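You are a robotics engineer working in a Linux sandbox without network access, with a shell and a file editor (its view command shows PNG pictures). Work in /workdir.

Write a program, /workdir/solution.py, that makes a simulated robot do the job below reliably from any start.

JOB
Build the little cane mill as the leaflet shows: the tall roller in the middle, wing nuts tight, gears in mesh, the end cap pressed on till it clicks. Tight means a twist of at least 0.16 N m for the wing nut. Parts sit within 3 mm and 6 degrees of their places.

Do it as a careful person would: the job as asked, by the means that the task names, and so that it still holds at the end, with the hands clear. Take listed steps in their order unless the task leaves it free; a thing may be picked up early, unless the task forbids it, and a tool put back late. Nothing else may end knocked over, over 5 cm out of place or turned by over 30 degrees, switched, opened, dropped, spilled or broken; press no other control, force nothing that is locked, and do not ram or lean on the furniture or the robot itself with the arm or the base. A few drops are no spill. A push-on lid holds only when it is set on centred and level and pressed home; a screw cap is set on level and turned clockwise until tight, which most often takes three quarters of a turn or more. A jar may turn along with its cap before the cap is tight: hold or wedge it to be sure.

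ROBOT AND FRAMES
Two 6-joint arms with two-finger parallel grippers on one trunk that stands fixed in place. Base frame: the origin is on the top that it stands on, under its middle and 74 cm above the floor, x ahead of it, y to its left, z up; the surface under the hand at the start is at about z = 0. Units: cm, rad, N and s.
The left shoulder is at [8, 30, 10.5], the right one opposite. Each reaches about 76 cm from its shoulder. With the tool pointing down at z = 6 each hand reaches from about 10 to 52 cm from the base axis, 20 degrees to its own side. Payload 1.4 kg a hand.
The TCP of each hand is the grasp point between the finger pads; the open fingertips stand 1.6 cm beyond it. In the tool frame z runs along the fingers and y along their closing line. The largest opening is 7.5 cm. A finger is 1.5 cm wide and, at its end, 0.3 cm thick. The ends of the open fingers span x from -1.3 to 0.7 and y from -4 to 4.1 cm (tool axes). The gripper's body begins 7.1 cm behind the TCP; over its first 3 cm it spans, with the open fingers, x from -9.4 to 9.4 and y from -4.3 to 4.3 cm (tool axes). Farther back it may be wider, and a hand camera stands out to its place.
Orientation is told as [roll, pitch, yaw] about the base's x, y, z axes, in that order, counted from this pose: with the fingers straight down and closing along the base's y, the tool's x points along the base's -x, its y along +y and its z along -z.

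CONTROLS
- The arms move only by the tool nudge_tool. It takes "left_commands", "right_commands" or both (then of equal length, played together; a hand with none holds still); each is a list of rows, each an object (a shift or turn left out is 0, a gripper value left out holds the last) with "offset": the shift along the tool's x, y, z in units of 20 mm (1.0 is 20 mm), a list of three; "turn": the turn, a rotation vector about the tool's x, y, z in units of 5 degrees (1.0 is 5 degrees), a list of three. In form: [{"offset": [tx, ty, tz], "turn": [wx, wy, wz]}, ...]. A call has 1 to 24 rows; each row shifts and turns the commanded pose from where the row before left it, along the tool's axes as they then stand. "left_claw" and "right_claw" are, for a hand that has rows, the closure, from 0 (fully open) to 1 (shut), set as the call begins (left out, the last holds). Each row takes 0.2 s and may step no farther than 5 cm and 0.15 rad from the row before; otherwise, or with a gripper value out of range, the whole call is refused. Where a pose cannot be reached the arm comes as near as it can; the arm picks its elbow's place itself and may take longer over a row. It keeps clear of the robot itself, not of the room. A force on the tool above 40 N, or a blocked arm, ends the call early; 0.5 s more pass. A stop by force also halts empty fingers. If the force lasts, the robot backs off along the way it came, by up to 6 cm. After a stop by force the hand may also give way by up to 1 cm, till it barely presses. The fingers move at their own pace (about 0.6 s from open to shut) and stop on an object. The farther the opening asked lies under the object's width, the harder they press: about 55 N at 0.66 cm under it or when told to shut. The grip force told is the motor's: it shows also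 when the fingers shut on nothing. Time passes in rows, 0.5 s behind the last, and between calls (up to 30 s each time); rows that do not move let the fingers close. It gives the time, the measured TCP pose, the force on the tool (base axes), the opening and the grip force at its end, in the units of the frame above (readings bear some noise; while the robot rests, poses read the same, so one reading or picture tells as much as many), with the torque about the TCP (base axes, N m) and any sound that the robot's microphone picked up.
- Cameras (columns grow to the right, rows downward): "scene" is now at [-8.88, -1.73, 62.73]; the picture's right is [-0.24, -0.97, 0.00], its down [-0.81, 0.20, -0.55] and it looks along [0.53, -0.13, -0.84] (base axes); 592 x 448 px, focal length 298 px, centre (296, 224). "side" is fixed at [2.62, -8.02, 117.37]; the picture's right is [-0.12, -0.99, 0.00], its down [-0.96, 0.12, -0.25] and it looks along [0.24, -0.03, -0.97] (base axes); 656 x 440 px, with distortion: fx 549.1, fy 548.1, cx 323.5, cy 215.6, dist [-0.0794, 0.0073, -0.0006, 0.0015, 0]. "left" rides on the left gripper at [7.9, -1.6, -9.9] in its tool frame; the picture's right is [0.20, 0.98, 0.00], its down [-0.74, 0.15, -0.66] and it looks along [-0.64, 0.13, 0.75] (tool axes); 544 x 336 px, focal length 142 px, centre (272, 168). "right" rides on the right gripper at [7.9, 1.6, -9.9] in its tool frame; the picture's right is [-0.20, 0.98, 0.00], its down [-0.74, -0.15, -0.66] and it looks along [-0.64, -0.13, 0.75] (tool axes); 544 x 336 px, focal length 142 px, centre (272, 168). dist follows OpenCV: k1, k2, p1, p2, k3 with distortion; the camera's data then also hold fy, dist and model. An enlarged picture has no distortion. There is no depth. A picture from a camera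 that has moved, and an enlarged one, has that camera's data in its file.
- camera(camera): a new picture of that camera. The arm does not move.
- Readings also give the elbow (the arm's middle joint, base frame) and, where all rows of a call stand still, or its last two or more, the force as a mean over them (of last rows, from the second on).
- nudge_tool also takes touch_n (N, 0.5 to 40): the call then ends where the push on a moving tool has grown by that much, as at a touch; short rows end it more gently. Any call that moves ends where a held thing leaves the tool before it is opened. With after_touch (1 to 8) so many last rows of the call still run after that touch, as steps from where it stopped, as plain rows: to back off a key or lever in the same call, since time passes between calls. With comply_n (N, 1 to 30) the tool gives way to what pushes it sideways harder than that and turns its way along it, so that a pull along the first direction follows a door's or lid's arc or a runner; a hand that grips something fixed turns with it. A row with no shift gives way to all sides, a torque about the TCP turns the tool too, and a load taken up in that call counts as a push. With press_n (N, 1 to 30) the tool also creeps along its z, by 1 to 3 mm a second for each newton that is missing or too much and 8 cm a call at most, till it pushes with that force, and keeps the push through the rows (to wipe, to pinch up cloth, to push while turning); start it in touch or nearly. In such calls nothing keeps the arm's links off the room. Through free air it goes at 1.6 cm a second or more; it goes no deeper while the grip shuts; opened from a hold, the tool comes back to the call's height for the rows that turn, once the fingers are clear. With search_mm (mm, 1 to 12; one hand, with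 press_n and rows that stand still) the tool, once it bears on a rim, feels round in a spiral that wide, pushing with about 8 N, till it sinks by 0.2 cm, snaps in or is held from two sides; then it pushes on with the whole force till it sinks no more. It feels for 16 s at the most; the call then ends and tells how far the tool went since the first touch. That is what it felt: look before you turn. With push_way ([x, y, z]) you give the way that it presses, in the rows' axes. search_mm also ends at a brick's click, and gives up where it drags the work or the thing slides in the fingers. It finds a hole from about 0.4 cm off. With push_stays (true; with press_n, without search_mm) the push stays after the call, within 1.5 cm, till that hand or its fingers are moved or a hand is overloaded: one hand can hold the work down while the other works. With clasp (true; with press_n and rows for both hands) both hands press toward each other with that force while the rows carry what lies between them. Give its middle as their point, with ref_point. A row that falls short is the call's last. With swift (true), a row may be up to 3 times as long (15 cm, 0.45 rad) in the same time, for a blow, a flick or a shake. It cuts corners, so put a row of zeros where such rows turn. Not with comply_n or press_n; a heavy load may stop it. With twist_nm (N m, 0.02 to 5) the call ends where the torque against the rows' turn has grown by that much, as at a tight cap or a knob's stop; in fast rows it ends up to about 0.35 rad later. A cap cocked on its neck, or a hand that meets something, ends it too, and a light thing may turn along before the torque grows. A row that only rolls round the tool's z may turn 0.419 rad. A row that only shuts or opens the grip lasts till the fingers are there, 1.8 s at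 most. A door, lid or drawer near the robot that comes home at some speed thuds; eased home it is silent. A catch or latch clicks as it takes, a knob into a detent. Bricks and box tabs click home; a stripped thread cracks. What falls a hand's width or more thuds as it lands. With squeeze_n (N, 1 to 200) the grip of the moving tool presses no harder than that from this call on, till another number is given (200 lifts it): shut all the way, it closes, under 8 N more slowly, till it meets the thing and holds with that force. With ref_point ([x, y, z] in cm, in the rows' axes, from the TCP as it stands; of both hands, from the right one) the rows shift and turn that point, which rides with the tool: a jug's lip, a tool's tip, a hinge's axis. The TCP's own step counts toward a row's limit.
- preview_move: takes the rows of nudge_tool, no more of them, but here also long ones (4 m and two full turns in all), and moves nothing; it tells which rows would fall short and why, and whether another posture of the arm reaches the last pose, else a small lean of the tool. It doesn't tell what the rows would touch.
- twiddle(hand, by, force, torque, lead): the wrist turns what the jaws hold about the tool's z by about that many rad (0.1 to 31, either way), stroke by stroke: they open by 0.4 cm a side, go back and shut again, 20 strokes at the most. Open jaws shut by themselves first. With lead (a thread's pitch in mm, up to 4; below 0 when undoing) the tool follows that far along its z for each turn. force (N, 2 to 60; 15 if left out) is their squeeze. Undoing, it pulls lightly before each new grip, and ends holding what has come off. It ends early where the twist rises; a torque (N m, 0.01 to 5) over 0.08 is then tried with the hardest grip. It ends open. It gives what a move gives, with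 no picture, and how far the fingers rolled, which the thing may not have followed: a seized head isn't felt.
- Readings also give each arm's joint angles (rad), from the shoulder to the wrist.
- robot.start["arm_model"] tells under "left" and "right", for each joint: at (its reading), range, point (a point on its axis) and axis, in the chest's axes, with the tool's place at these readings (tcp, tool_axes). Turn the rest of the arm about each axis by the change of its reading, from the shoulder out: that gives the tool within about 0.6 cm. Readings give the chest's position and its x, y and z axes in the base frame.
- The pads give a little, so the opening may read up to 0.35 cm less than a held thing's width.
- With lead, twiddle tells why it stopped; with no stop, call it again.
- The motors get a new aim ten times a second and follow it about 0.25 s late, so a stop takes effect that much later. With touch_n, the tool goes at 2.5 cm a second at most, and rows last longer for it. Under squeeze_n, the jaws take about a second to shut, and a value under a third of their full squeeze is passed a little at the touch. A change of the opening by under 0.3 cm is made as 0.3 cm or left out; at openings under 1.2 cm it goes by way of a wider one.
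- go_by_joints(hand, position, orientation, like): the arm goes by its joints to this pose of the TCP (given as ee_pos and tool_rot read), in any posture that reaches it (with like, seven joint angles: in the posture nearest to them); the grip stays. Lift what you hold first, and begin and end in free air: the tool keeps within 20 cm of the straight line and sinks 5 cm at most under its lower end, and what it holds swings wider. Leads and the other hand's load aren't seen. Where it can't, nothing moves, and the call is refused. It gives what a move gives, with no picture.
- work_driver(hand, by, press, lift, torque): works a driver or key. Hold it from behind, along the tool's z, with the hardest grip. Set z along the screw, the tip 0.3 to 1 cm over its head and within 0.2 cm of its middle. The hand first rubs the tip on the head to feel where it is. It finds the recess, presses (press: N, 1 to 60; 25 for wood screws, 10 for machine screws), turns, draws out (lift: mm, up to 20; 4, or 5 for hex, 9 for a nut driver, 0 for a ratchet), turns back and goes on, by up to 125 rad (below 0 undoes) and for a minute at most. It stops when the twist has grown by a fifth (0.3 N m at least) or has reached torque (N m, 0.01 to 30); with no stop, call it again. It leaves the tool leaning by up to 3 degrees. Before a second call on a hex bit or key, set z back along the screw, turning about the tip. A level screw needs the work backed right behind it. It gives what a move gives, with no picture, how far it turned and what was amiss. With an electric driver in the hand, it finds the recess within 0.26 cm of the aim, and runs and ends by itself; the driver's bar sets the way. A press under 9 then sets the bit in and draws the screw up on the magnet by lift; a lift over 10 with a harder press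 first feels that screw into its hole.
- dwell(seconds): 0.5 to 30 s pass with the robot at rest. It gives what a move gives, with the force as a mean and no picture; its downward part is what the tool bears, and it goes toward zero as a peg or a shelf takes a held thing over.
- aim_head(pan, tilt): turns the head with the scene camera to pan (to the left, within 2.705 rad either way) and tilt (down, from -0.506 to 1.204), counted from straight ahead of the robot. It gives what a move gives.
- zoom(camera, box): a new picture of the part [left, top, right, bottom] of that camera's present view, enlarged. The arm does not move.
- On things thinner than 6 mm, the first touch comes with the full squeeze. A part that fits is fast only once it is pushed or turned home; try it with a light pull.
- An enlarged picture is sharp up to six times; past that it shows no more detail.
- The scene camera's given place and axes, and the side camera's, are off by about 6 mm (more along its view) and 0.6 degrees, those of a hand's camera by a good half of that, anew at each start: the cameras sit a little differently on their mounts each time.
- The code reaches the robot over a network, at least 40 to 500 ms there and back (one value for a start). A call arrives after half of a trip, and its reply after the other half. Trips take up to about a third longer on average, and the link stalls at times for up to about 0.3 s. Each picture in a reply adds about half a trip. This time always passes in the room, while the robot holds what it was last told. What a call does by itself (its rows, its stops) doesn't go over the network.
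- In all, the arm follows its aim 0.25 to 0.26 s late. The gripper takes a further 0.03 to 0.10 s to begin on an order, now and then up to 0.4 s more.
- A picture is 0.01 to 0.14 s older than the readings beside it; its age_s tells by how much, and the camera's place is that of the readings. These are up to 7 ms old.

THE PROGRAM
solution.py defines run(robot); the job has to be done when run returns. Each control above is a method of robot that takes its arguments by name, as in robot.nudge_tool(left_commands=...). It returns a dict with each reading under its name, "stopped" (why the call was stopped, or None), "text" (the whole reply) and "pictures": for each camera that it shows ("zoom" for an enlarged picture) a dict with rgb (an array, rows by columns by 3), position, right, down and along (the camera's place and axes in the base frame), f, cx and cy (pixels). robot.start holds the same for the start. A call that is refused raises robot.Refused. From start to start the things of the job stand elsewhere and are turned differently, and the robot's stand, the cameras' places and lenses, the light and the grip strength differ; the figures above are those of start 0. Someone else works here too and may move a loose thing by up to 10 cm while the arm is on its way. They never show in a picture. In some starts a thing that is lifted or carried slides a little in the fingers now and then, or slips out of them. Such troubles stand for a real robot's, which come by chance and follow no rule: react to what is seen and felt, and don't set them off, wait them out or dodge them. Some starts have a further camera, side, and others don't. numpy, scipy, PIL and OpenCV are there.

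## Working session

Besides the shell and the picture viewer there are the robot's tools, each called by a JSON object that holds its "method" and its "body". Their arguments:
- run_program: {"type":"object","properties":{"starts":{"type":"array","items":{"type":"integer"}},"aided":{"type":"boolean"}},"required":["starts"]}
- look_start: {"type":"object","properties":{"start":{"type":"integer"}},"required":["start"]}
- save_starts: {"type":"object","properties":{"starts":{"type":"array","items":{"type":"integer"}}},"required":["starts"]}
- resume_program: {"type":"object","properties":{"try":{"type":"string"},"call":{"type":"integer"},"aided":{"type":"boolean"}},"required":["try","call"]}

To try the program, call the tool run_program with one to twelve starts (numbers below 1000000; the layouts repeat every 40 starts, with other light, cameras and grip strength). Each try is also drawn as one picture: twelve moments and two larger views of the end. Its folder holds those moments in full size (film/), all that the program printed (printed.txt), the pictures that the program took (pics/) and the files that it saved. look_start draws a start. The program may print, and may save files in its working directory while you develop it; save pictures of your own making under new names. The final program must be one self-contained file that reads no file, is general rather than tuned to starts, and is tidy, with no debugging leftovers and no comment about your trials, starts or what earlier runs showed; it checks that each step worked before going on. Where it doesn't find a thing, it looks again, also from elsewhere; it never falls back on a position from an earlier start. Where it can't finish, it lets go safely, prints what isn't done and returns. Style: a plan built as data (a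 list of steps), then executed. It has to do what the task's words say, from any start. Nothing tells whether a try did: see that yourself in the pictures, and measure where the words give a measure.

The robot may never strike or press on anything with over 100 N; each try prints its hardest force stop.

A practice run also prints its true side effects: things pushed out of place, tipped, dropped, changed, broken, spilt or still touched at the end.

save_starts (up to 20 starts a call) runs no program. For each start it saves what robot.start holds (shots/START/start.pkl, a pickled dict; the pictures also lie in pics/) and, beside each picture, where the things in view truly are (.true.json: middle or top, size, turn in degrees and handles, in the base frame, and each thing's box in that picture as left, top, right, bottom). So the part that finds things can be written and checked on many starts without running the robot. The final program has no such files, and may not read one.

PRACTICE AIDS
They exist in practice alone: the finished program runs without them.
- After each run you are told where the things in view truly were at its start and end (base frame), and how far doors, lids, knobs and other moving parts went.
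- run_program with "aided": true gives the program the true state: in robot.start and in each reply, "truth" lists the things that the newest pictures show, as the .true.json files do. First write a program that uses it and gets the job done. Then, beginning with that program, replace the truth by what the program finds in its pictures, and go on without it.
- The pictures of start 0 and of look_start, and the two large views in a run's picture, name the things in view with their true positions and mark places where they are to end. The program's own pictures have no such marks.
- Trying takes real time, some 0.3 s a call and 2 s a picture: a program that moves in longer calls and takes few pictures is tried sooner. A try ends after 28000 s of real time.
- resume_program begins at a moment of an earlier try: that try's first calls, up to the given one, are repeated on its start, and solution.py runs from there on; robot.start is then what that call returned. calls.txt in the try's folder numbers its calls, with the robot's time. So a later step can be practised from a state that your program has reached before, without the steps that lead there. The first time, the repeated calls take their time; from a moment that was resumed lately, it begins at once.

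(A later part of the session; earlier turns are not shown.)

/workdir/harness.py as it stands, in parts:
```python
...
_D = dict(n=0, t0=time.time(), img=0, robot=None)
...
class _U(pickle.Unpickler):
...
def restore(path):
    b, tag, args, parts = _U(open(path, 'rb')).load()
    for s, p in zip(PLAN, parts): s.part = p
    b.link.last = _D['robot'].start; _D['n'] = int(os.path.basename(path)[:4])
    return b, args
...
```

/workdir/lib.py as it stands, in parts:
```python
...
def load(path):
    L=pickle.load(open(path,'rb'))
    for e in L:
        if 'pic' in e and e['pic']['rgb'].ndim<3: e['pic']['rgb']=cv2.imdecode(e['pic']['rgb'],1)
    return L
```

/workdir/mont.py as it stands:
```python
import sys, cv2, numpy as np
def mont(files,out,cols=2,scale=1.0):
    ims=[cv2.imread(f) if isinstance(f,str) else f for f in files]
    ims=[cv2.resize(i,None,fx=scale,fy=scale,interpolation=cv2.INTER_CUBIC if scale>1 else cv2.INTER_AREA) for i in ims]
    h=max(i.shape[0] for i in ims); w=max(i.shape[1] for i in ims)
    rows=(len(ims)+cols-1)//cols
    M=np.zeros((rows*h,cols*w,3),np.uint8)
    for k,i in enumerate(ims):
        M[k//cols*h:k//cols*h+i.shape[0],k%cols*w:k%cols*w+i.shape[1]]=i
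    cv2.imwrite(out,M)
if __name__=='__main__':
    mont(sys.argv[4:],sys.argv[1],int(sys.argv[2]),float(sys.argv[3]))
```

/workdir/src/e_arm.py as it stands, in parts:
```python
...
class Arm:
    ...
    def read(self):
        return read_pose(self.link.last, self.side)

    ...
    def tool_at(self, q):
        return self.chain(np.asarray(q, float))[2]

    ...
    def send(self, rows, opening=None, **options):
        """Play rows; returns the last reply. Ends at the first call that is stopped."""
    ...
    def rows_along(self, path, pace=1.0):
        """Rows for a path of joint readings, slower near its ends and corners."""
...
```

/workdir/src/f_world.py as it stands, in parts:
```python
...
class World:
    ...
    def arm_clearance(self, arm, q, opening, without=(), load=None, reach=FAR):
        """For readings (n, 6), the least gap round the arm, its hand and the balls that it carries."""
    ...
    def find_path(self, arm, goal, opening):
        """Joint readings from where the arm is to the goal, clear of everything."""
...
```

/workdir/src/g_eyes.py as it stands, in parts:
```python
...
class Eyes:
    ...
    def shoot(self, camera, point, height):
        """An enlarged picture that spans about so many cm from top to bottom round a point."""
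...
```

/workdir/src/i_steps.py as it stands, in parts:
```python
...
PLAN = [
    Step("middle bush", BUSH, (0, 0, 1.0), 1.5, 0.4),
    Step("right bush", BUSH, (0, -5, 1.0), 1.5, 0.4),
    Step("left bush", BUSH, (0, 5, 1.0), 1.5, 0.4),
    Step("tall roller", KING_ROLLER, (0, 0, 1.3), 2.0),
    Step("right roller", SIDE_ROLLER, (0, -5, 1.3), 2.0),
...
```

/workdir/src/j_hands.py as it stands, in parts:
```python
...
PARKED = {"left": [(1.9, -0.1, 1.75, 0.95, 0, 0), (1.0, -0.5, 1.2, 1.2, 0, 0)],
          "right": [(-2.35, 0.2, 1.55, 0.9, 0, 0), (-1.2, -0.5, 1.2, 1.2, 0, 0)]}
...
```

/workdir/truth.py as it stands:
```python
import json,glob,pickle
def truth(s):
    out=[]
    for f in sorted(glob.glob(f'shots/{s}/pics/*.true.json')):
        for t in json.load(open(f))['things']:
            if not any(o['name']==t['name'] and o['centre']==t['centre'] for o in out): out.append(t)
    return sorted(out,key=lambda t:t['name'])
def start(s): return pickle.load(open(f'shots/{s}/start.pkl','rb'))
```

```bash
cd /workdir && cat src/k_build.py harness.py build.py lib.py; ls exp tmp runs; sed -n 170,200p runs/012_start20/calls.txt | cut -c1-220; tail -30 runs/012_start20/log.txt
```

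```text
# ---------------------------------------------------------------- building the mill


class Builder(Hands):
    def get_ready(self):
        self.clear_the_view()
        self.eyes.find_mill()
        tiles = self.eyes.tiles()
        self.eyes.find_bystanders(tiles)
        self.eyes.survey(tiles, self.eyes.shoot_fixed)
        checkpoint(self, "surveyed")  # DEV
        for arm in self.world.arms.values():
            self.calibrate(arm)

    def fetch(self, step):
        """Get a part for the step into a hand, gripped so that it can go to its seat."""
        goals = goals_of(step)
        for _ in range(5):
            routes = [Route(self.world, part, goals) for part in self.world.loose(step.kind)]
            route = min(routes, key=lambda r: r.cost, default=None)
            if route is None or route.cost == np.inf:
                raise Trouble(f"no {step.kind.name} can be reached")
            arm = route.arm
            say("route", step.name, arm.side, "%.1f" % route.cost, route.part.middle, "w %.1f" % route.width, "lean %.0f" % (angle_between((route.start @ route.grip)[:3, 2], -Z) / DEG), route.grip[:3, 3])  # DEV
            self.pick_up(route)
            self.sight_held(arm)
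            spot, T = route.next_spot(inv(arm.in_hand))
            if spot is None:
                spot, T = route.next_spot(route.grip)
            self.travel(arm, station(T, *spot.way[-1]) @ inv(arm.in_hand))
            self.check_grip(arm)
            if spot in goals:
                return arm, spot, T
            if spot.socket:
                T = self.line_up(arm, T, 2.0)
            self.lower(arm, T)
            part = arm.held
            self.let_go(arm)
            part.T = spot.rest.T
        raise Trouble(f"the {step.kind.name} can't be gripped the right way")

    def slip_on(self, step):
        arm, spot, seat = self.fetch(step)
        checkpoint(self, "over", step, arm.side, seat)  # DEV
        seat = self.line_up(arm, seat, step.entry)
        short = self.lower(arm, seat)
        part = arm.held
        self.let_go(arm)
        part.T = part.seat = seat
        step.part = part

    def build(self):
        for step in PLAN:
            if step.part is None:
                checkpoint(self, "step", step)  # DEV
                getattr(self, step.skill)(step)


def run(robot):
    builder = Builder(robot)
    builder.get_ready()
    builder.build()

# ======== dev harness
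import os, pickle, sys, time, traceback, io
np.set_printoptions(precision=2, suppress=True, linewidth=200)
_D = dict(n=0, t0=time.time(), img=0, robot=None)
def say(*a):
    with open('log.txt', 'a') as f: print('%4d %4.0f' % (_D['n'], time.time() - _D['t0']), *a, file=f)
def show(tag, fit):
    os.makedirs('dbg', exist_ok=True); views = []
    for s in fit.sightings:
        if s.view not in views: views.append(s.view)
    ims = []
    for v in views:
        im = v.rgb[..., ::-1].copy()
        for s in fit.sightings:
            if s.view is v:
                for p in s.trace()[1]: cv2.circle(im, tuple((p * 16).astype(int)), 9, (0, 255, 0), -1, cv2.LINE_AA, 4)
        ims.append(cv2.copyMakeBorder(im, 0, 448 - im.shape[0], 0, 0, 0))
    cv2.imwrite('dbg/%04d_%s.jpg' % (_D['n'], tag), np.hstack(ims), [1, 90])
_NAMED = lambda: {**{'K' + k.name: k for k in KINDS}, **{'S' + s.name: s for s in PLAN}, **{n: v for n, v in globals().items() if n.endswith('_SHAPE') or isinstance(v, type) and v.__module__ == Shape.__module__}}
class _P(pickle.Pickler):
    def persistent_id(s, o):
        if isinstance(o, _Robot): return 'robot'
        return s.names.get(id(o))
class _U(pickle.Unpickler):
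    def persistent_load(s, n): return _D['robot'] if n == 'robot' else _NAMED()[n]
def checkpoint(b, tag, *args):
    os.makedirs('ck', exist_ok=True)
    with open('ck/%04d.pkl' % _D['n'], 'wb') as f:
        p = _P(f); p.names = {id(v): n for n, v in _NAMED().items()}; p.dump((b, tag, args, [s.part for s in PLAN]))
    say('CK', tag, *[a.name for a in args if isinstance(a, Step)])
def restore(path):
    b, tag, args, parts = _U(open(path, 'rb')).load()
    for s, p in zip(PLAN, parts): s.part = p
    b.link.last = _D['robot'].start; _D['n'] = int(os.path.basename(path)[:4])
    return b, args
class _Robot:
    def __init__(s, r): s.r, s.start, s.Refused = r, r.start, r.Refused
    def __getattr__(s, name):
        f = getattr(s.r, name)
        def call(**k):
            r = f(**k); _D['n'] += 1; _D['last'] = r
            if r.get('truth'): _D['truth'] = r['truth']
            if name not in ('zoom', 'camera'):
                with open('moves.txt', 'a') as o: print(_D['n'], name, {a: (len(v) if 'commands' in a else v) for a, v in k.items()}, '|', r['text'][:400].split('time_s')[0].replace('\n', ' '), {a: v for a, v in r.items() if 'sound' in a or 'hear' in a}, file=o)
            return r
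        return call
_run = run
def run(robot):
    _D['robot'] = robot = _Robot(robot); _D['t0'] = time.time()
    try: experiment(robot)
    except Exception: say(traceback.format_exc())
    say('END')
def experiment(robot): _run(robot)
import glob,sys,re
src=''.join(open(f).read() for f in sorted(glob.glob('/workdir/src/*.py')))
if sys.argv[1]=='final': src=''.join(l for l in src.splitlines(True) if not l.rstrip().endswith('# DEV'))
else:
    src+=open('/workdir/harness.py').read()
    if len(sys.argv)>2: src+=open(sys.argv[2]).read()
open('/workdir/solution.py','w').write(src); compile(src,'s','exec'); print(len(src.splitlines()),'lines')
import glob,pickle,sys,time
sys.path.insert(0,'/workdir')
for _f in sorted(glob.glob('/workdir/src/*.py')): exec(compile(open(_f).read(),_f,'exec'))
from mont import mont
from truth import truth,start
np.set_printoptions(precision=3,suppress=True,linewidth=170)
def draw(sightings,k=2,crop=False,pad=25,size=None):
    v=sightings[0].view; im=cv2.resize(v.rgb[...,::-1],None,fx=k,fy=k,interpolation=cv2.INTER_CUBIC); U=[]
    for s in sightings:
        uv=s.trace()[1]; U.append(uv)
        for p in uv: cv2.circle(im,tuple(((p+.5)*k*16-8).astype(int)),12,(0,255,0),-1,cv2.LINE_AA,4)
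    U=np.vstack(U)
    if crop and len(U):
        a=np.maximum((U.min(0)-pad)*k,0).astype(int); b=((U.max(0)+pad)*k).astype(int); im=im[a[1]:b[1],a[0]:b[0]]
    if size: f=size/max(im.shape[:2]); im=cv2.resize(im,None,fx=f,fy=f,interpolation=cv2.INTER_AREA)
    return im
def bundle(build,D,keys,items,iters=4,pitch=1.0,prior=0.2,quiet=False):
    """items: list of (sighting, unknown or None) ; build(D)->shape shared by those whose .tag is True. Schur on dims."""
    for it in range(iters):
        sh=build(D); alt=[build({**D,k:D[k]+.011}) for k in keys]
        H=np.eye(len(keys))/prior**2; g=np.zeros(len(keys)); sc=[]
        for S,U in items:
            for s in S:
                if getattr(s,'tag',True): s.shape=sh
            f=Fit(S,U); f.run((0,)) ; sc.append(f.score)
            Hs=np.zeros((len(f.x)+len(keys),)*2); gs=np.zeros(len(Hs))
            for s,tw in zip(S,f._twists()):
                seen,uv,n,pa=s.trace()
                if len(uv)<5: continue
                push=np.column_stack([n,-(n*seen[:,:2]).sum(1)/seen[:,2]])*s.view.f/seen[:,2:]
                J=np.hstack([push,cross(seen,push)])@tw; Jd=np.zeros((len(uv),len(keys)))
                if getattr(s,'tag',True):
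                  m=s.most; s.most=10**6
                  for j,a in enumerate(alt):
                    s.shape=a; s2,uv2,n2,_=s.trace()
                    d,i=spatial.cKDTree(s2).query(seen); ok=(d<.6*sh.step)&(abs((n2[i]*n).sum(1))>.98)
                    dd=((uv2[i]-uv)*(n+n2[i]*np.sign((n2[i]*n).sum(1))[:,None])/2).sum(1)/.011
                    Jd[:,j]=np.where(ok&(abs(dd)<3*s.view.f/seen[:,2]),dd,0)
                  s.shape=sh; s.most=m
                pl,pw=edge_peaks(*edge_profiles(s.view,uv,n,pa,pitch)); pl=pl*pitch
                wd=max(1.2,4/(1+it))*pitch
                pull=pw*np.exp(-.5*(pl/wd)**2); t=pl[np.arange(len(uv)),pull.argmax(1)]; w=pull.max(1)/(pull.max(1)+.15)
                A=np.hstack([J,Jd]); Hs+=A.T@(A*w[:,None]); gs+=A.T@(w*t)
            k=len(f.x); Hpp=Hs[:k,:k]+np.eye(k); Hi=np.linalg.inv(Hpp)
            H+=Hs[k:,k:]-Hs[k:,:k]@Hi@Hs[:k,k:]; g+=gs[k:]-Hs[k:,:k]@Hi@gs[:k]
            for u in U: u.guess=u.T
        d=np.linalg.solve(H,g)
        for k,x in zip(keys,d): D[k]=float(D[k]+x)
        if not quiet or it==iters-1: print('%.3f'%np.mean(sc),' '.join('%s=%.3f'%(k,D[k]) for k in keys))
    print('sd',' '.join('%s:%.3f'%(k,x) for k,x in zip(keys,np.sqrt(np.diag(np.linalg.inv(H))))))
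    return D
def load(path):
    L=pickle.load(open(path,'rb'))
    for e in L:
        if 'pic' in e and e['pic']['rgb'].ndim<3: e['pic']['rgb']=cv2.imdecode(e['pic']['rgb'],1)
    return L
exp:

runs:
002_start1
004_start0
005_start2
006_start2
006_start9
007_start9
008_start38
010_start9
011_start40
011_start41
011_start44
011_start45
011_start46
011_start51
011_start53
011_start56
011_start58
011_start65
011_start74
011_start78
012_start20
012_start9

tmp:
a.png
b.png
c.png
c1.py
cal.pkl
f1.py
g1.py
o1.txt
o2.txt
p1.py
p2.py
pl.py
pl2.py
prof
s1.py
s2.py
t1.py
t2.py
t3.py
t4.py
t5.py
t6.py
t7.py
t8.py
v1.py
v2.py
v3.py
v4.py
world44.pkl
world45.pkl
world46.pkl
world51.pkl
world53.pkl
world56.pkl
world58.pkl
world65.pkl
world74.pkl
world78.pkl
170 214.3 s nudge_tool
171 215.1 s nudge_tool
172 215.8 s nudge_tool
173 215.9 s zoom
174 216.0 s zoom
175 216.1 s zoom
176 216.2 s zoom
177 218.7 s nudge_tool
178 219.7 s nudge_tool
179 221.3 s nudge_tool
180 227.1 s nudge_tool
181 228.6 s nudge_tool
182 232.4 s nudge_tool
183 232.4 s zoom
184 232.5 s zoom
185 232.6 s zoom
186 233.9 s nudge_tool
187 235.5 s nudge_tool
188 236.3 s nudge_tool
189 237.4 s nudge_tool
190 239.0 s nudge_tool
191 239.0 s zoom
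192 239.1 s zoom
193 239.2 s zoom
194 245.0 s nudge_tool
195 245.7 s nudge_tool
196 245.8 s zoom
197 245.9 s zoom
198 246.0 s zoom
199 246.1 s zoom
200 248.1 s nudge_tool
 213  614 route tall roller left 0.6 [14.   19.98  7.66] w 4.7 lean 60 [0.   0.37 5.16]
 213  614 Traceback (most recent call last):
  File "solution.py", line 2101, in run
    try: experiment(robot)
         ~~~~~~~~~~^^^^^^^
  File "solution.py", line 2104, in experiment
    def experiment(robot): _run(robot)
                           ~~~~^^^^^^^
  File "solution.py", line 2050, in run
    builder.build()
    ~~~~~~~~~~~~~^^
  File "solution.py", line 2044, in build
    getattr(self, step.skill)(step)
    ~~~~~~~~~~~~~~~~~~~~~~~~~^^^^^^
  File "solution.py", line 2031, in slip_on
    arm, spot, seat = self.fetch(step)
                      ~~~~~~~~~~^^^^^^
  File "solution.py", line 2013, in fetch
    self.pick_up(route)
    ~~~~~~~~~~~~^^^^^^^
  File "solution.py", line 1924, in pick_up
    self.travel(arm, part.T @ route.grip @ pose(-Z * APPROACH), opening)
    ~~~~~~~~~~~^^^^^^^^^^^^^^^^^^^^^^^^^^^^^^^^^^^^^^^^^^^^^^^^^^^^^^^^^
  File "solution.py", line 1813, in travel
    path = self.world.find_path(arm, q, opening or arm.opening)
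  File "solution.py", line 1225, in find_path
    raise Trouble(f"no free way for the {arm.side} arm")
<run_path>.Trouble: no free way for the left arm

 213  614 END
```

```bash
cd /workdir && awk '$1>=160' runs/012_start20/log.txt | grep -v '^ *File\|^    ' | cut -c1-250; sed -n '/^17[7-9] \|^18[0-9] \|^19[0-9] \|^20[0-9] /p' runs/012_start20/moves.txt | cut -c1-200; ls runs/012_start20 runs/012_start20/film runs/012_start20/dbg | tr '\n' ' '
```

```text
 161  214 held bush [0.59 0.54 0.  ] [286, 61, 0] all 0.58 grip [ 0.14 -0.    0.02] 0.2 tool [-0.01 -0.01 -0.01] 0.0 sd [0.12 0.08 0.22]
 164  221 CK over right bush
 168  224 held bush [0.62 0.58 0.54 0.  ] [285, 285, 141, 0] all 0.40 grip [-0.01 -0.    0.02] 0.2 tool [-0.08  0.21  0.03] 0.6 sd [0.01 0.01 0.01]
 168  224   off [0.21 0.04 1.01] [-0.4   0.27 -0.  ]
 172  228   settled [0.03 0.01 0.03]
 176  230 held bush [0.67 0.63 0.6  0.  ] [286, 286, 111, 0] all 0.42 grip [ 0.01  0.   -0.02] 0.1 tool [ 0.07 -0.07 -0.01] 0.1 sd [0.01 0.01 0.01]
 176  230   off [-0.04 -0.04  0.33] [ 0.15 -0.1   0.  ]
 177  235 lowered stopped in row 6 (right hand): the force on the tool changed by as much as was asked; the commanded pose now lies on the row's line, as far along as the tool got [0.01 0.04 0.07] [2.3, -0.1, 3.3]
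 179  243 CK step left bush
 179  243 route left bush left 1.7 [-9.7  36.28  1.11] w 2.8 lean 10 [0.   0.31 2.96]
 185  306 sight bush [0.63 0.63 0.57] [338, 338, 66] part [0.   0.   0.02] tool [ 0.18 -0.1   0.04]
 188  328 at grip None [ 0.02 -0.02  0.03] open 4.57/4.60 [-0.4, 0.1, 1.3]
 189  337 gripped 2.65 of 2.80 52.0 [-2.1, 0.3, 0.3]
 190  348 lifted [-2.4, 0.8, -1.8] 2.65
 193  351 held bush [0.59 0.62 0.82] [264, 188, 17] all 0.61 grip [ 0.05  0.01 -0.04] 0.0 tool [0.   0.   0.01] 0.2 sd [0.07 0.05 0.13]
 195  408 CK over left bush
 199  416 held bush [0.57 0.49 0.5  0.66] [268, 268, 125, 42] all 0.16 grip [ 0.03 -0.01 -0.04] 0.1 tool [-0.08 -0.12 -0.04] 0.6 sd [0.02 0.01 0.03]
 199  416   off [-0.12 -0.    0.8 ] [ 0.12  0.43 -0.  ]
 202  471   settled [ 0.01 -0.03  0.01]
 206  479 held bush [0.57 0.52 0.52 0.73] [266, 266, 130, 41] all 0.18 grip [-0.01  0.01  0.02] 0.2 tool [0.09 0.01 0.03] 0.3 sd [0.02 0.02 0.03]
 206  480   off [ 0.1  -0.09  0.32] [-0.17 -0.14  0.  ]
 210  549   settled [-0.    0.12 -0.12]
 211  584 lowered None [ 0.02 -0.04  0.04] [0.3, -0.3, 0.4]
 213  612 CK step tall roller
 213  614 route tall roller left 0.6 [14.   19.98  7.66] w 4.7 lean 60 [0.   0.37 5.16]
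 213  614 Traceback (most recent call last):
<run_path>.Trouble: no free way for the left arm
 213  614 END
177 nudge_tool {'right_commands': 6, 'touch_n': 7.0} |  {}
178 nudge_tool {'right_commands': 1, 'right_claw': 0.3866666666666667} |  {}
179 nudge_tool {'right_commands': 5} |  {}
180 nudge_tool {'right_commands': 24} |  {}
181 nudge_tool {'right_commands': 5} |  {}
182 nudge_tool {'left_commands': 16, 'left_claw': 0.3866666666666667} |  {}
186 nudge_tool {'left_commands': 2} |  {}
187 nudge_tool {'left_commands': 5, 'touch_n': 12} |  {}
188 nudge_tool {'left_commands': 1} |  {}
189 nudge_tool {'left_commands': 1, 'left_claw': 1.0} |  {}
190 nudge_tool {'left_commands': 5} |  {}
194 nudge_tool {'left_commands': 24} |  {}
195 nudge_tool {'left_commands': 1} |  {}
200 nudge_tool {'left_commands': 2} |  {}
201 nudge_tool {'left_commands': 1} |  {}
202 nudge_tool {'left_commands': 1} |  {}
207 nudge_tool {'left_commands': 1} |  {}
208 nudge_tool {'left_commands': 1} |  {}
209 nudge_tool {'left_commands': 1} |  {}
runs/012_start20: calls.txt ck dbg film film.png log.txt moves.txt pics printed.txt solution.py  runs/012_start20/dbg: 0057_cal.jpg 0059_cal.jpg 0062_cal.jpg 0065_cal.jpg 0068_cal.jpg 0070_cal.jpg 0075_cal.jpg 0078_cal.jpg 0081_cal.jpg 0084_cal.jpg 0087_cal.jpg 0090_cal.jpg 0097_sight.jpg 0108_held.jpg 0114_held.jpg 0122_held.jpg 0130_held.jpg 0138_held.jpg 0152_sight.jpg 0161_held.jpg 0168_held.jpg 0176_held.jpg 0185_sight.jpg 0193_held.jpg 0199_held.jpg 0206_held.jpg  runs/012_start20/film: 00_0s.png 01_18s.png 02_33s.png 03_56s.png 04_77s.png 05_99s.png 06_111s.png 07_140s.png 08_167s.png 09_197s.png 10_221s.png 11_258s.png 
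```

```bash
cd /workdir && python mont.py tmp/a.png 1 0.75 runs/012_start20/dbg/0176_held.jpg runs/012_start20/dbg/0199_held.jpg && python mont.py tmp/b.png 2 1 runs/012_start20/film/10_221s.png runs/012_start20/film/11_258s.png; cat runs/012_start20/printed.txt | head -30; ls runs/012_start20/pics | tail -30 | tr '\n' ' '
```

```text
202_zoom.json 202_zoom.png 210_zoom.json 210_zoom.png 211_zoom.json 211_zoom.png 212_zoom.json 212_zoom.png 219_zoom.json 219_zoom.png 220_zoom.json 220_zoom.png 221_zoom.json 221_zoom.png 224_zoom.json 224_zoom.png 225_zoom.json 225_zoom.png 226_zoom.json 226_zoom.png 227_zoom.json 227_zoom.png 232_zoom.json 232_zoom.png 233_zoom.json 233_zoom.png 234_zoom.json 234_zoom.png 235_zoom.json 235_zoom.png 
```

View /workdir/tmp/a.png

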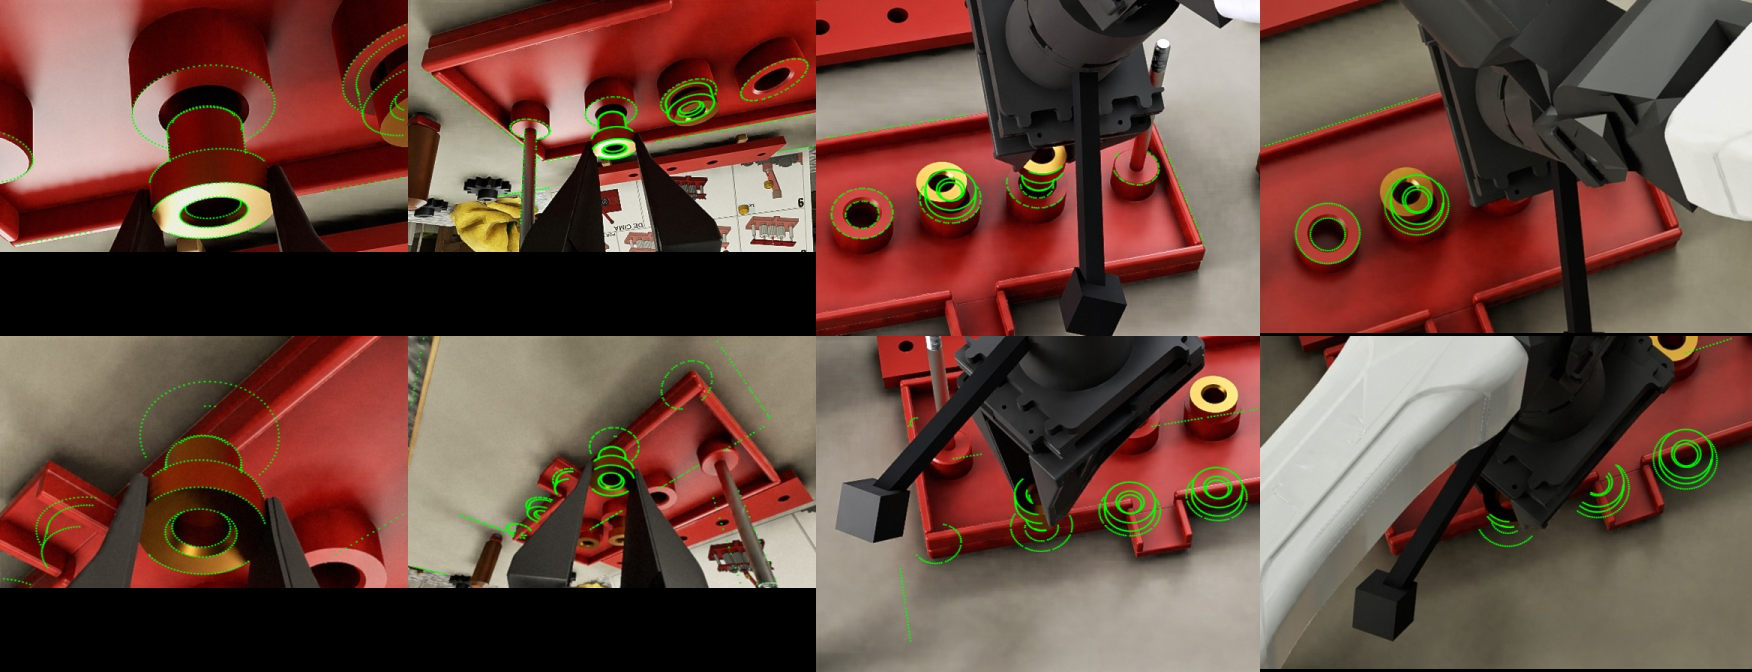

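View /workdir/tmp/b.png

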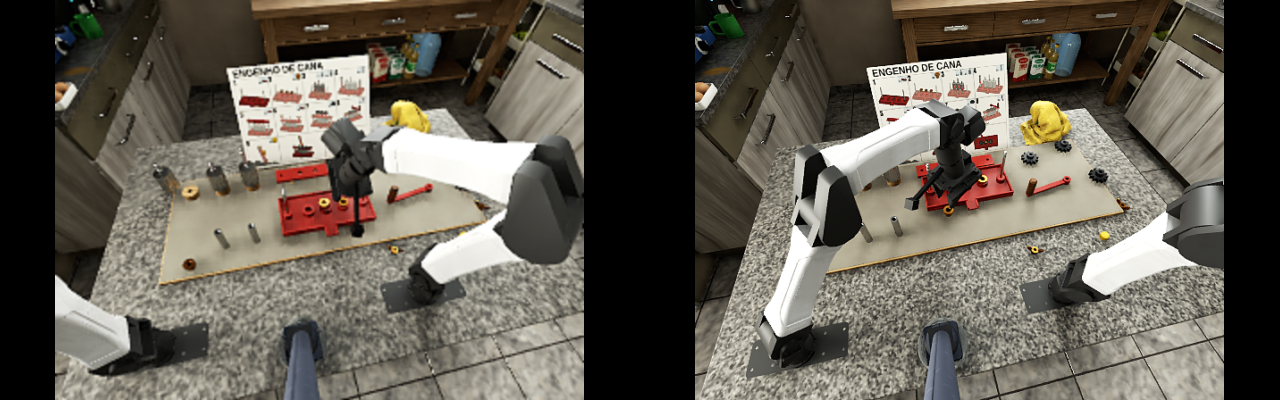

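```bash
cd /workdir && export OMP_NUM_THREADS=1 OPENBLAS_NUM_THREADS=1 && cat > tmp/off.py <<'EOF'
# load the dev build offline and restore a checkpoint without a robot
import sys,os,pickle
sys.path.insert(0,'/workdir')
import glob
exec(compile(''.join(open(f).read() for f in sorted(glob.glob('/workdir/src/*.py')))+open('/workdir/harness.py').read(),'sol','exec'))
say=lambda *a: print(*a)
class _No: pass
def peek(path):
    _D['robot']=None
    b, tag, args, parts = _U(open(path,'rb')).load()
    for s,p in zip(PLAN,parts): s.part=p
    return b,args
EOF
cat > tmp/d1.py <<'EOF'
exec(open('/workdir/tmp/off.py').read())
b,a=peek('/workdir/runs/012_start20/ck/0179.pkl')
arm=b.world.arms['right']; print(arm.q, arm.tool, arm.opening)
path=b.world.find_path(arm,np.array(PARKED['right'][0]),arm.opening)
print(np.array(path))
for p,q in zip(path,path[1:]):
    Q=np.linspace(p,q,15); g=b.world.arm_clearance(arm,Q,arm.opening,reach=6); T=arm.tool_at(Q)
    for t,x in zip(T,g): print(t[:3,3],t[:3,2],'%.2f'%x)
print(b.link.last['text'])
EOF
python tmp/d1.py
```

```text
[ 0.62 -0.29  2.22  0.7   0.27  0.49] [[-0.87 -0.    0.5  -2.38]
 [-0.    1.    0.   -4.96]
 [-0.5   0.   -0.87  7.67]
 [ 0.    0.    0.    1.  ]] 4.57
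[[ 0.62 -0.29  2.22  0.7   0.27  0.49]
 [ 0.62 -0.56  2.1   0.72  0.28  0.47]
 [-2.35  0.2   1.55  0.9   0.    0.  ]]
[-2.38 -4.96  7.67] [ 0.5   0.   -0.87] 1.17
[-2.2  -4.83  8.4 ] [ 0.52  0.02 -0.86] 1.33
[-2.04 -4.71  9.14] [ 0.54  0.03 -0.84] 1.66
[-1.9  -4.61  9.89] [ 0.56  0.04 -0.83] 1.91
[-1.78 -4.52 10.65] [ 0.57  0.06 -0.82] 2.22
[-1.67 -4.44 11.41] [ 0.59  0.07 -0.8 ] 2.49
[-1.59 -4.37 12.18] [ 0.61  0.08 -0.79] 2.76
[-1.52 -4.32 12.96] [ 0.63  0.09 -0.77] 3.05
[-1.47 -4.28 13.74] [ 0.64  0.1  -0.76] 3.33
[-1.44 -4.26 14.52] [ 0.66  0.12 -0.74] 3.60
[-1.43 -4.25 15.31] [ 0.67  0.13 -0.73] 3.86
[-1.44 -4.25 16.11] [ 0.69  0.14 -0.71] 4.12
[-1.46 -4.27 16.9 ] [ 0.71  0.15 -0.69] 4.45
[-1.51 -4.3  17.7 ] [ 0.72  0.16 -0.67] 4.88
[-1.57 -4.35 18.5 ] [ 0.74  0.17 -0.66] 5.38
[-1.57 -4.35 18.5 ] [ 0.74  0.17 -0.66] 5.38
[ 1.43 -9.09 18.47] [ 0.73  0.03 -0.68] 3.93
[  3.47 -14.5   18.38] [ 0.7  -0.11 -0.7 ] 6.00
[  4.4  -20.37  18.21] [ 0.65 -0.23 -0.72] 6.00
[  4.12 -26.48  17.97] [ 0.57 -0.34 -0.75] 6.00
[  2.55 -32.57  17.65] [ 0.48 -0.42 -0.77] 6.00
[ -0.3  -38.36  17.24] [ 0.38 -0.48 -0.79] 6.00
[ -4.39 -43.58  16.76] [ 0.27 -0.52 -0.81] 6.00
[ -9.6  -47.95  16.19] [ 0.16 -0.53 -0.83] 6.00
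[-15.76 -51.22  15.54] [ 0.06 -0.53 -0.85] 6.00
[-22.63 -53.19  14.82] [-0.03 -0.5  -0.87] 6.00
[-29.92 -53.69  14.03] [-0.11 -0.46 -0.88] 6.00
[-37.33 -52.63  13.18] [-0.18 -0.4  -0.9 ] 6.00
[-44.5  -49.99  12.28] [-0.23 -0.34 -0.91] 6.00
[-51.1  -45.8   11.33] [-0.26 -0.28 -0.93] 6.00
time_s: 221.3
left_ee_pos: [-4.84, 60.99, 18.04]
left_tool_rot: [0.003, -0.546, 1.904]
left_ft_force: [0.2, 0.3, -0.8]
left_torque: [-0.03, 0.02, -0.03]
left_grip_width: 4.57
left_gripper_force: 0.1
left_joint angles: [-1.906, -0.105, 0.0, 1.754, 0.948, 1.574, -0.002]
left_elbow: [6.31, 29.3, 36.79]
right_ee_pos: [29.99, -15.97, 9.94]
right_tool_rot: [0.028, -0.569, 0.045]
right_ft_force: [0.7, 0.1, -0.9]
right_torque: [0.02, -0.01, 0.04]
right_grip_width: 4.57
right_gripper_force: 0.1
right_joint angles: [0.618, -0.291, 0.0, 2.222, 0.705, 1.843, 0.494]
right_elbow: [1.41, -33.21, 35.79]
right joints allow a turn about the tool's z of: [1.571, -2.793]
chest position: [0.0, -0.0, 10.51]
chest axes: [[1.0, 0.0, 0.0], [0.0, 1.0, 0.0], [0.0, 0.0, 1.0]]
head pan, tilt: [-0.202, 0.93]
```

```bash
cd /workdir && cat > exp/x.py <<'EOF'
def experiment(robot):
    b, args = restore('/workdir/runs/012_start20/ck/0179.pkl')
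    arm = b.world.arms['right']
    path = b.world.find_path(arm, np.array(PARKED['right'][0]), arm.opening)
    rows = arm.rows_along(path)
    def snap(tag):
        r = robot.camera(camera='scene'); cv2.imwrite('snap_%s.png' % tag, r['pictures']['scene']['rgb'][..., ::-1])
        say(tag, [(t['name'], t.get('middle')) for t in r.get('truth', []) if 'foot' in t['name']] if r.get('truth') else None)
    snap('a')
    r = arm.send(rows[:24]); say(r['text'][:300], arm.q)
    snap('b')
    r = arm.send(rows[24:]); say(r['text'][:300], arm.q)
    snap('c')
    say(r.keys())
EOF
python build.py dev exp/x.py; python - <<'EOF'
import sys; sys.path.insert(0,'/workdir')
from truth import truth
print(open('/workdir/truth.py').read())
EOF
```

```text
2118 lines
import json,glob,pickle
def truth(s):
    out=[]
    for f in sorted(glob.glob(f'shots/{s}/pics/*.true.json')):
        for t in json.load(open(f))['things']:
            if not any(o['name']==t['name'] and o['centre']==t['centre'] for o in out): out.append(t)
    return sorted(out,key=lambda t:t['name'])
def start(s): return pickle.load(open(f'shots/{s}/start.pkl','rb'))
```

{"method": "resume_program", "body": {"try": "012_start20", "call": 179, "aided": true}}

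```text
start 20: the program ran to its end; ended at 229 s after 5 calls; force stops 0; side effects: none; picture: runs/013_start20/film.png
truly, at the start (base frame, cm): bronze bush middle [32.7, 28.1, 2.4], turned -125.0 degrees; side roller middle [49.1, 31.4, 7.1], turned -27.0 degrees; iron gear middle [46.1, -37.2, 2.4], turned -40.0 degrees; bronze bush middle [22.7, 15.7, 2.4], turned 103.0 degrees; king roller middle [46.5, 8.0, 8.9], turned -90.0 degrees; iron gear middle [49.1, -50.8, 2.4], turned 175.0 degrees; bronze bush middle [22.8, 24.3, 2.4], turned -6.0 degrees; side roller middle [46.5, 17.0, 7.2], turned -90.0 degrees; iron gear middle [33.9, -55.4, 2.4], turned -62.0 degrees; spacer tube middle [27.0, 16.0, 5.0], turned -90.0 degrees; spacer tube middle [27.0, 8.0, 5.0], turned -90.0 degrees; bridge plate middle [47.5, -12.0, 2.5], turned -90.0 degrees; mill crank middle [32.9, -37.8, 4.7], turned 100.0 degrees; wing nut middle [17.1, -27.1, 1.1], turned -118.0 degrees; wing nut middle [25.2, -57.4, 1.1], turned 36.0 degrees; end cap middle [17.3, -47.3, 0.8], turned 128.0 degrees
truly, at the end (base frame, cm): bronze bush middle [34.7, -12.6, 4.5], turned 75.0 degrees; side roller middle [49.1, 31.4, 7.1], turned -27.0 degrees; iron gear middle [46.1, -37.2, 2.4], turned -40.0 degrees; bronze bush middle [34.0, -17.4, 3.5], turned 87.0 degrees; king roller middle [46.5, 8.0, 8.9], turned -90.0 degrees; iron gear middle [49.1, -50.8, 2.4], turned 175.0 degrees; bronze bush middle [22.8, 24.3, 2.4], turned -6.0 degrees; side roller middle [46.5, 17.0, 7.2], turned -90.0 degrees; iron gear middle [33.9, -55.4, 2.4], turned -62.0 degrees; spacer tube middle [27.0, 16.0, 5.0], turned -90.0 degrees; spacer tube middle [27.0, 8.0, 5.0],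 turned -90.0 degrees; bridge plate middle [47.5, -12.0, 2.5], turned -90.0 degrees; mill crank middle [32.9, -37.8, 4.7], turned 100.0 degrees; wing nut middle [17.1, -27.1, 1.1], turned -118.0 degrees; wing nut middle [25.2, -57.4, 1.1], turned 36.0 degrees; end cap middle [17.3, -47.3, 0.8], turned 128.0 degrees
```

```bash
cd /workdir && cat runs/013_start20/log.txt | cut -c1-400; python mont.py tmp/a.png 3 1 runs/013_start20/snap_*.png; python - <<'EOF'
import sys; sys.path.insert(0,'/workdir')
from truth import truth
for t in truth(20): print(t['name'], t['centre'], {k:v for k,v in t.items() if k not in('name','centre','box')})
EOF
```

```text
 180    2 a []
 181   32 time_s: 227.0
left_ee_pos: [-4.85, 60.99, 18.01]
left_tool_rot: [0.003, -0.546, 1.904]
left_ft_force: [-0.3, -0.3, -0.8]
left_torque: [0.01, -0.02, -0.04]
left_grip_width: 4.57
left_gripper_force: 0.1
left_joint angles: [-1.906, -0.105, 0.0, 1.754, 0.948, 1.574, -0.002]
left_elbow: [6.31, 29.3, 36.7 [-1.86  0.08  1.63  0.87  0.05  0.08]
 182   32 b []
 183   43 time_s: 228.6
left_ee_pos: [-4.85, 60.99, 18.01]
left_tool_rot: [0.003, -0.546, 1.904]
left_ft_force: [0.1, -0.9, -0.3]
left_torque: [-0.02, 0.03, 0.0]
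left_grip_width: 4.57
left_gripper_force: 0.0
left_joint angles: [-1.906, -0.105, 0.0, 1.752, 0.948, 1.574, -0.002]
left_elbow: [6.31, 29.3, 36.79]
 [-2.35  0.21  1.53  0.91  0.    0.  ]
 184   44 c []
 184   44 dict_keys(['stopped', 'text', 'time_s', 'left_ee_pos', 'left_tool_rot', 'left_ft_force', 'left_torque', 'left_grip_width', 'left_gripper_force', 'left_joint angles', 'left_elbow', 'right_ee_pos', 'right_tool_rot', 'right_ft_force', 'right_torque', 'right_grip_width', 'right_gripper_force', 'right_joint angles', 'right_elbow', "right joints allow a turn about the tool's z of", 'chest posi
 184   44 END
bridge plate [47.5, -12.0, 2.5] {'size': [25.0, 4.6, 1.0], 'yaw': -90.0, 'tilt': 0, 'foot_top_z': [2.0, 3.0]}
bronze bush [32.7, 28.1, 2.4] {'size': [2.8, 2.8, 2.3], 'yaw': -125.0, 'tilt': 0, 'foot_top_z': [1.2, 3.5]}
bronze bush [22.7, 15.7, 2.4] {'size': [2.8, 2.8, 2.3], 'yaw': 103.0, 'tilt': 0, 'foot_top_z': [1.2, 3.5]}
bronze bush [22.8, 24.3, 2.4] {'size': [2.8, 2.8, 2.3], 'yaw': -6.0, 'tilt': 0, 'foot_top_z': [1.2, 3.5]}
end cap [17.3, -47.3, 0.8] {'size': [2.2, 2.2, 1.5], 'yaw': 128.0, 'tilt': 0, 'foot_top_z': [0.0, 1.5]}
iron gear [46.1, -37.2, 2.4] {'size': [5.7, 5.7, 2.4], 'yaw': -40.0, 'tilt': 0, 'foot_top_z': [1.2, 3.6]}
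iron gear [49.1, -50.8, 2.4] {'size': [5.7, 5.7, 2.4], 'yaw': 175.0, 'tilt': 0, 'foot_top_z': [1.2, 3.6]}
iron gear [33.9, -55.4, 2.4] {'size': [5.7, 5.7, 2.4], 'yaw': -62.0, 'tilt': 0, 'foot_top_z': [1.2, 3.6]}
king roller [46.5, 8.0, 8.9] {'size': [4.7, 4.7, 15.1], 'yaw': -90.0, 'tilt': 0, 'foot_top_z': [1.3, 16.4]}
mill crank [32.9, -37.8, 4.7] {'size': [15.6, 2.5, 7.0], 'yaw': 100.0, 'tilt': 0, 'foot_top_z': [1.2, 8.2]}
side roller [49.1, 31.4, 7.1] {'size': [4.7, 4.7, 11.8], 'yaw': -27.0, 'tilt': 0, 'foot_top_z': [1.2, 13.0]}
side roller [46.5, 17.0, 7.2] {'size': [4.7, 4.7, 11.8], 'yaw': -90.0, 'tilt': 0, 'foot_top_z': [1.3, 13.1]}
spacer tube [27.0, 16.0, 5.0] {'size': [1.8, 1.7, 7.5], 'yaw': -90.0, 'tilt': 0, 'foot_top_z': [1.2, 8.7]}
spacer tube [27.0, 8.0, 5.0] {'size': [1.8, 1.7, 7.5], 'yaw': -90.0, 'tilt': 0, 'foot_top_z': [1.2, 8.7]}
wing nut [17.1, -27.1, 1.1] {'size': [4.2, 1.8, 2.1], 'yaw': -118.0, 'tilt': 0, 'foot_top_z': [0.0, 2.1]}
wing nut [25.2, -57.4, 1.1] {'size': [4.2, 1.8, 2.1], 'yaw': 36.0, 'tilt': 0, 'foot_top_z': [0.0, 2.1]}
```

View /workdir/tmp/a.png

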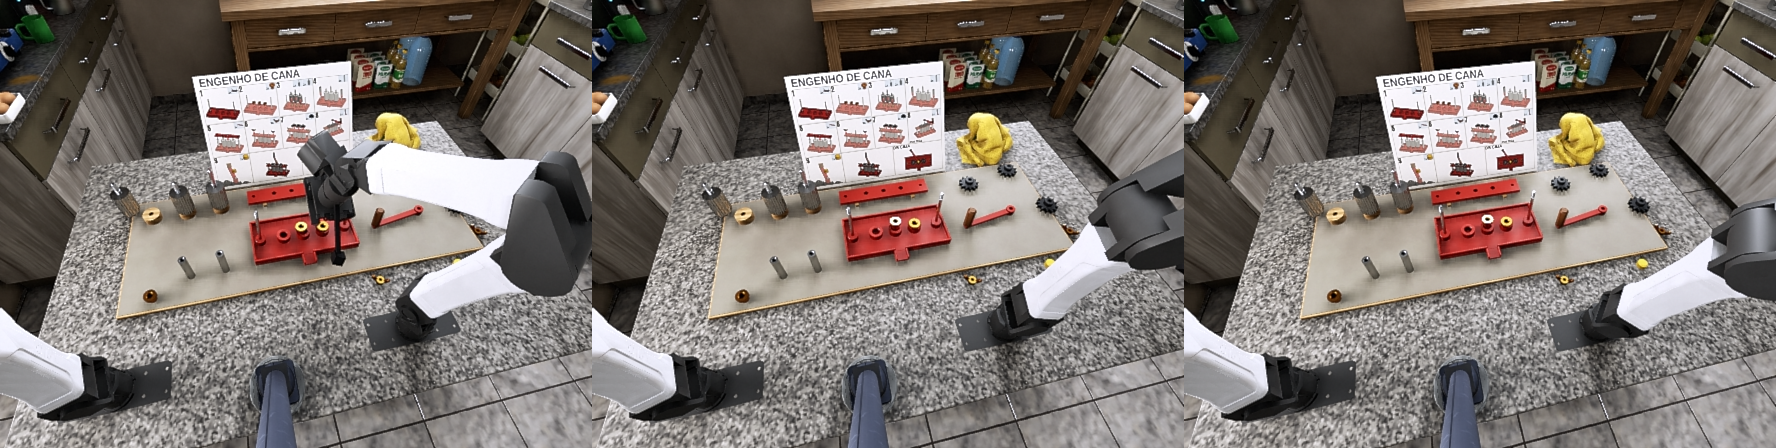

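```bash
cd /workdir && cat > exp/x.py <<'EOF'
def experiment(robot):
    b, args = restore('/workdir/runs/012_start20/ck/0179.pkl')
    arm = b.world.arms['right']
    def snap(tag):
        v = b.eyes.shoot('right', np.array([0,-2.5,2.5]), 10)
        cv2.imwrite('snap_%s.png' % tag, v.rgb[..., ::-1])
        r = robot.camera(camera='scene')
        say(tag, r['time_s'], [(t['name'], t['centre'], t['yaw'], t['tilt']) for t in r.get('truth', []) if 'bush' in t['name'] or 'foot' in t['name']])
    for k in range(4):
        snap(str(k)); robot.dwell(seconds=1.5)
EOF
python build.py dev exp/x.py
```

```text
2114 lines
```

{"method": "resume_program", "body": {"try": "012_start20", "call": 179, "aided": true}}

```text
start 20: the program ran to its end; ended at 221 s after 2 calls; force stops 0; side effects: none; picture: runs/014_start20/film.png
truly, at the start (base frame, cm): bronze bush middle [32.7, 28.1, 2.4], turned -125.0 degrees; side roller middle [49.1, 31.4, 7.1], turned -27.0 degrees; iron gear middle [46.1, -37.2, 2.4], turned -40.0 degrees; bronze bush middle [22.7, 15.7, 2.4], turned 103.0 degrees; king roller middle [46.5, 8.0, 8.9], turned -90.0 degrees; iron gear middle [49.1, -50.8, 2.4], turned 175.0 degrees; bronze bush middle [22.8, 24.3, 2.4], turned -6.0 degrees; side roller middle [46.5, 17.0, 7.2], turned -90.0 degrees; iron gear middle [33.9, -55.4, 2.4], turned -62.0 degrees; spacer tube middle [27.0, 16.0, 5.0], turned -90.0 degrees; spacer tube middle [27.0, 8.0, 5.0], turned -90.0 degrees; bridge plate middle [47.5, -12.0, 2.5], turned -90.0 degrees; mill crank middle [32.9, -37.8, 4.7], turned 100.0 degrees; wing nut middle [17.1, -27.1, 1.1], turned -118.0 degrees; wing nut middle [25.2, -57.4, 1.1], turned 36.0 degrees; end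 cap middle [17.3, -47.3, 0.8], turned 128.0 degrees
truly, at the end (base frame, cm): bronze bush middle [33.0, -11.6, 4.0], turned 147.0 degrees; side roller middle [49.1, 31.4, 7.1], turned -27.0 degrees; iron gear middle [46.1, -37.2, 2.4], turned -40.0 degrees; bronze bush middle [32.5, -17.1, 3.5], turned 87.0 degrees; king roller middle [46.5, 8.0, 8.9], turned -90.0 degrees; iron gear middle [49.1, -50.8, 2.4], turned 175.0 degrees; bronze bush middle [22.8, 24.3, 2.4], turned -6.0 degrees; side roller middle [46.5, 17.0, 7.2], turned -90.0 degrees; iron gear middle [33.9, -55.4, 2.4], turned -62.0 degrees; spacer tube middle [27.0, 16.0, 5.0], turned -90.0 degrees; spacer tube middle [27.0, 8.0, 5.0], turned -90.0 degrees; bridge plate middle [47.5, -12.0, 2.5], turned -90.0 degrees; mill crank middle [32.9, -37.8, 4.7], turned 100.0 degrees; wing nut middle [17.1, -27.1, 1.1], turned -118.0 degrees; wing nut middle [25.2, -57.4, 1.1], turned 36.0 degrees; mill foot middle [31.2, -12.0, 7.7], turned -90.0 degrees
```

```bash
cd /workdir && cat runs/014_start20/log.txt | cut -c1-400; python mont.py tmp/a.png 2 1 runs/014_start20/snap_*.png
```

```text
 181    2 Traceback (most recent call last):
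  File "solution.py", line 2101, in run
    try: experiment(robot)
         ~~~~~~~~~~^^^^^^^
  File "solution.py", line 2114, in experiment
    snap(str(k)); robot.dwell(seconds=1.5)
    ~~~~^^^^^^^^
  File "solution.py", line 2112, in snap
    say(tag, r['time_s'], [(t['name'], t['centre'], t['yaw'], t['tilt']) for t in r.get('truth', []) if 'bush' in t['name'] or 'foot' in t['name']])
             ~^^^^^^^^^^
KeyError: 'time_s'

 181    2 END
```

View /workdir/tmp/a.png

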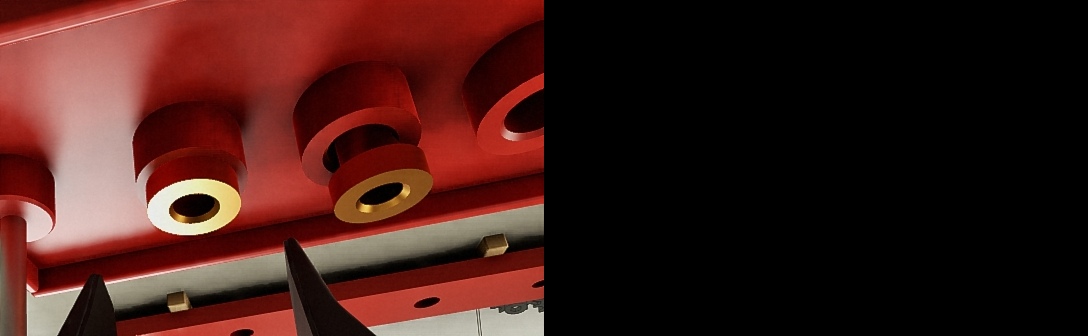

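```bash
cd /workdir && sed -i "s/say(tag, r\['time_s'\], /say(tag, /" exp/x.py && python build.py dev exp/x.py; awk '$1>=104 && $1<=146' runs/012_start20/log.txt | cut -c1-250; awk '$1>=108 && $1<=146' runs/012_start20/moves.txt | cut -c1-100
```

```text
2114 lines
 104  158 gripped 2.67 of 2.80 51.8 [-1.2, 0.0, 0.3]
 105  160 lifted [0.2, 1.2, -2.9] 2.67
 108  162 held bush [0.62 0.6  0.68] [278, 172, 29] all 0.62 grip [ 0.13  0.01 -0.06] 0.2 tool [0.   0.09 0.07] 0.1 sd [0.08 0.06 0.13]
 110  168 CK over middle bush
 114  170 held bush [0.55 0.48 0.48 0.  ] [278, 278, 125, 0] all 0.54 grip [ 0.01 -0.01 -0.01] 0.1 tool [ 0.03  0.04 -0.07] 0.8 sd [0.01 0.01 0.02]
 114  170   off [0.01 0.01 0.93] [-0.55 -0.5   0.  ]
 118  173   settled [-0.08 -0.08  0.  ]
 122  176 held bush [0.6  0.53 0.5  0.  ] [279, 279, 113, 0] all 0.56 grip [ 0.02  0.   -0.03] 0.2 tool [-0.07 -0.08 -0.02] 0.2 sd [0.01 0.01 0.02]
 122  176   off [-0.16 -0.09  0.3 ] [-0.   -0.24 -0.  ]
 126  179   settled [-0.02 -0.    0.04]
 130  181 held bush [0.62 0.54 0.5  0.  ] [279, 279, 138, 0] all 0.54 grip [ 0.04 -0.01 -0.05] 0.1 tool [-0.13 -0.03 -0.07] 0.2 sd [0.01 0.01 0.02]
 130  181   off [-0.16  0.1   0.31] [ 0.4  -0.07 -0.  ]
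 134  184   settled [ 0.01 -0.1   0.14]
 138  186 held bush [0.6  0.53 0.52 0.  ] [279, 279, 127, 0] all 0.52 grip [-0.03  0.    0.03] 0.1 tool [-0.07 -0.02 -0.11] 0.2 sd [0.01 0.01 0.02]
 138  187   off [-0.06 -0.11  0.31] [-0.32  0.28 -0.  ]
 142  190   settled [ 0.03 -0.02  0.05]
 143  191 lowered stopped in row 2 (left hand): the force on the tool changed by as much as was asked; the commanded pose now lies on the row's line, as far along as the tool got [-0.04  0.05  1.68] [-1.3, 0.6, -1.4]
 145  194 CK step right bush
 145  195 route right bush right 1.9 [-9.77 27.7   1.05] w 2.8 lean 30 [0.   0.71 3.05]
109 nudge_tool {'left_commands': 22} |  {}
110 nudge_tool {'left_commands': 1} |  {}
115 nudge_tool {'left_commands': 2} |  {}
116 nudge_tool {'left_commands': 1} |  {}
117 nudge_tool {'left_commands': 1} |  {}
118 nudge_tool {'left_commands': 1} |  {}
123 nudge_tool {'left_commands': 1} |  {}
124 nudge_tool {'left_commands': 1} |  {}
125 nudge_tool {'left_commands': 1} |  {}
126 nudge_tool {'left_commands': 1} |  {}
131 nudge_tool {'left_commands': 1} |  {}
132 nudge_tool {'left_commands': 1} |  {}
133 nudge_tool {'left_commands': 1} |  {}
134 nudge_tool {'left_commands': 1} |  {}
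139 nudge_tool {'left_commands': 1} |  {}
140 nudge_tool {'left_commands': 1} |  {}
141 nudge_tool {'left_commands': 1} |  {}
142 nudge_tool {'left_commands': 1} |  {}
143 nudge_tool {'left_commands': 6, 'touch_n': 7.0} |  {}
144 nudge_tool {'left_commands': 1, 'left_claw': 0.3866666666666667} |  {}
145 nudge_tool {'left_commands': 4} |  {}
146 nudge_tool {'left_commands': 24} |  {}
```

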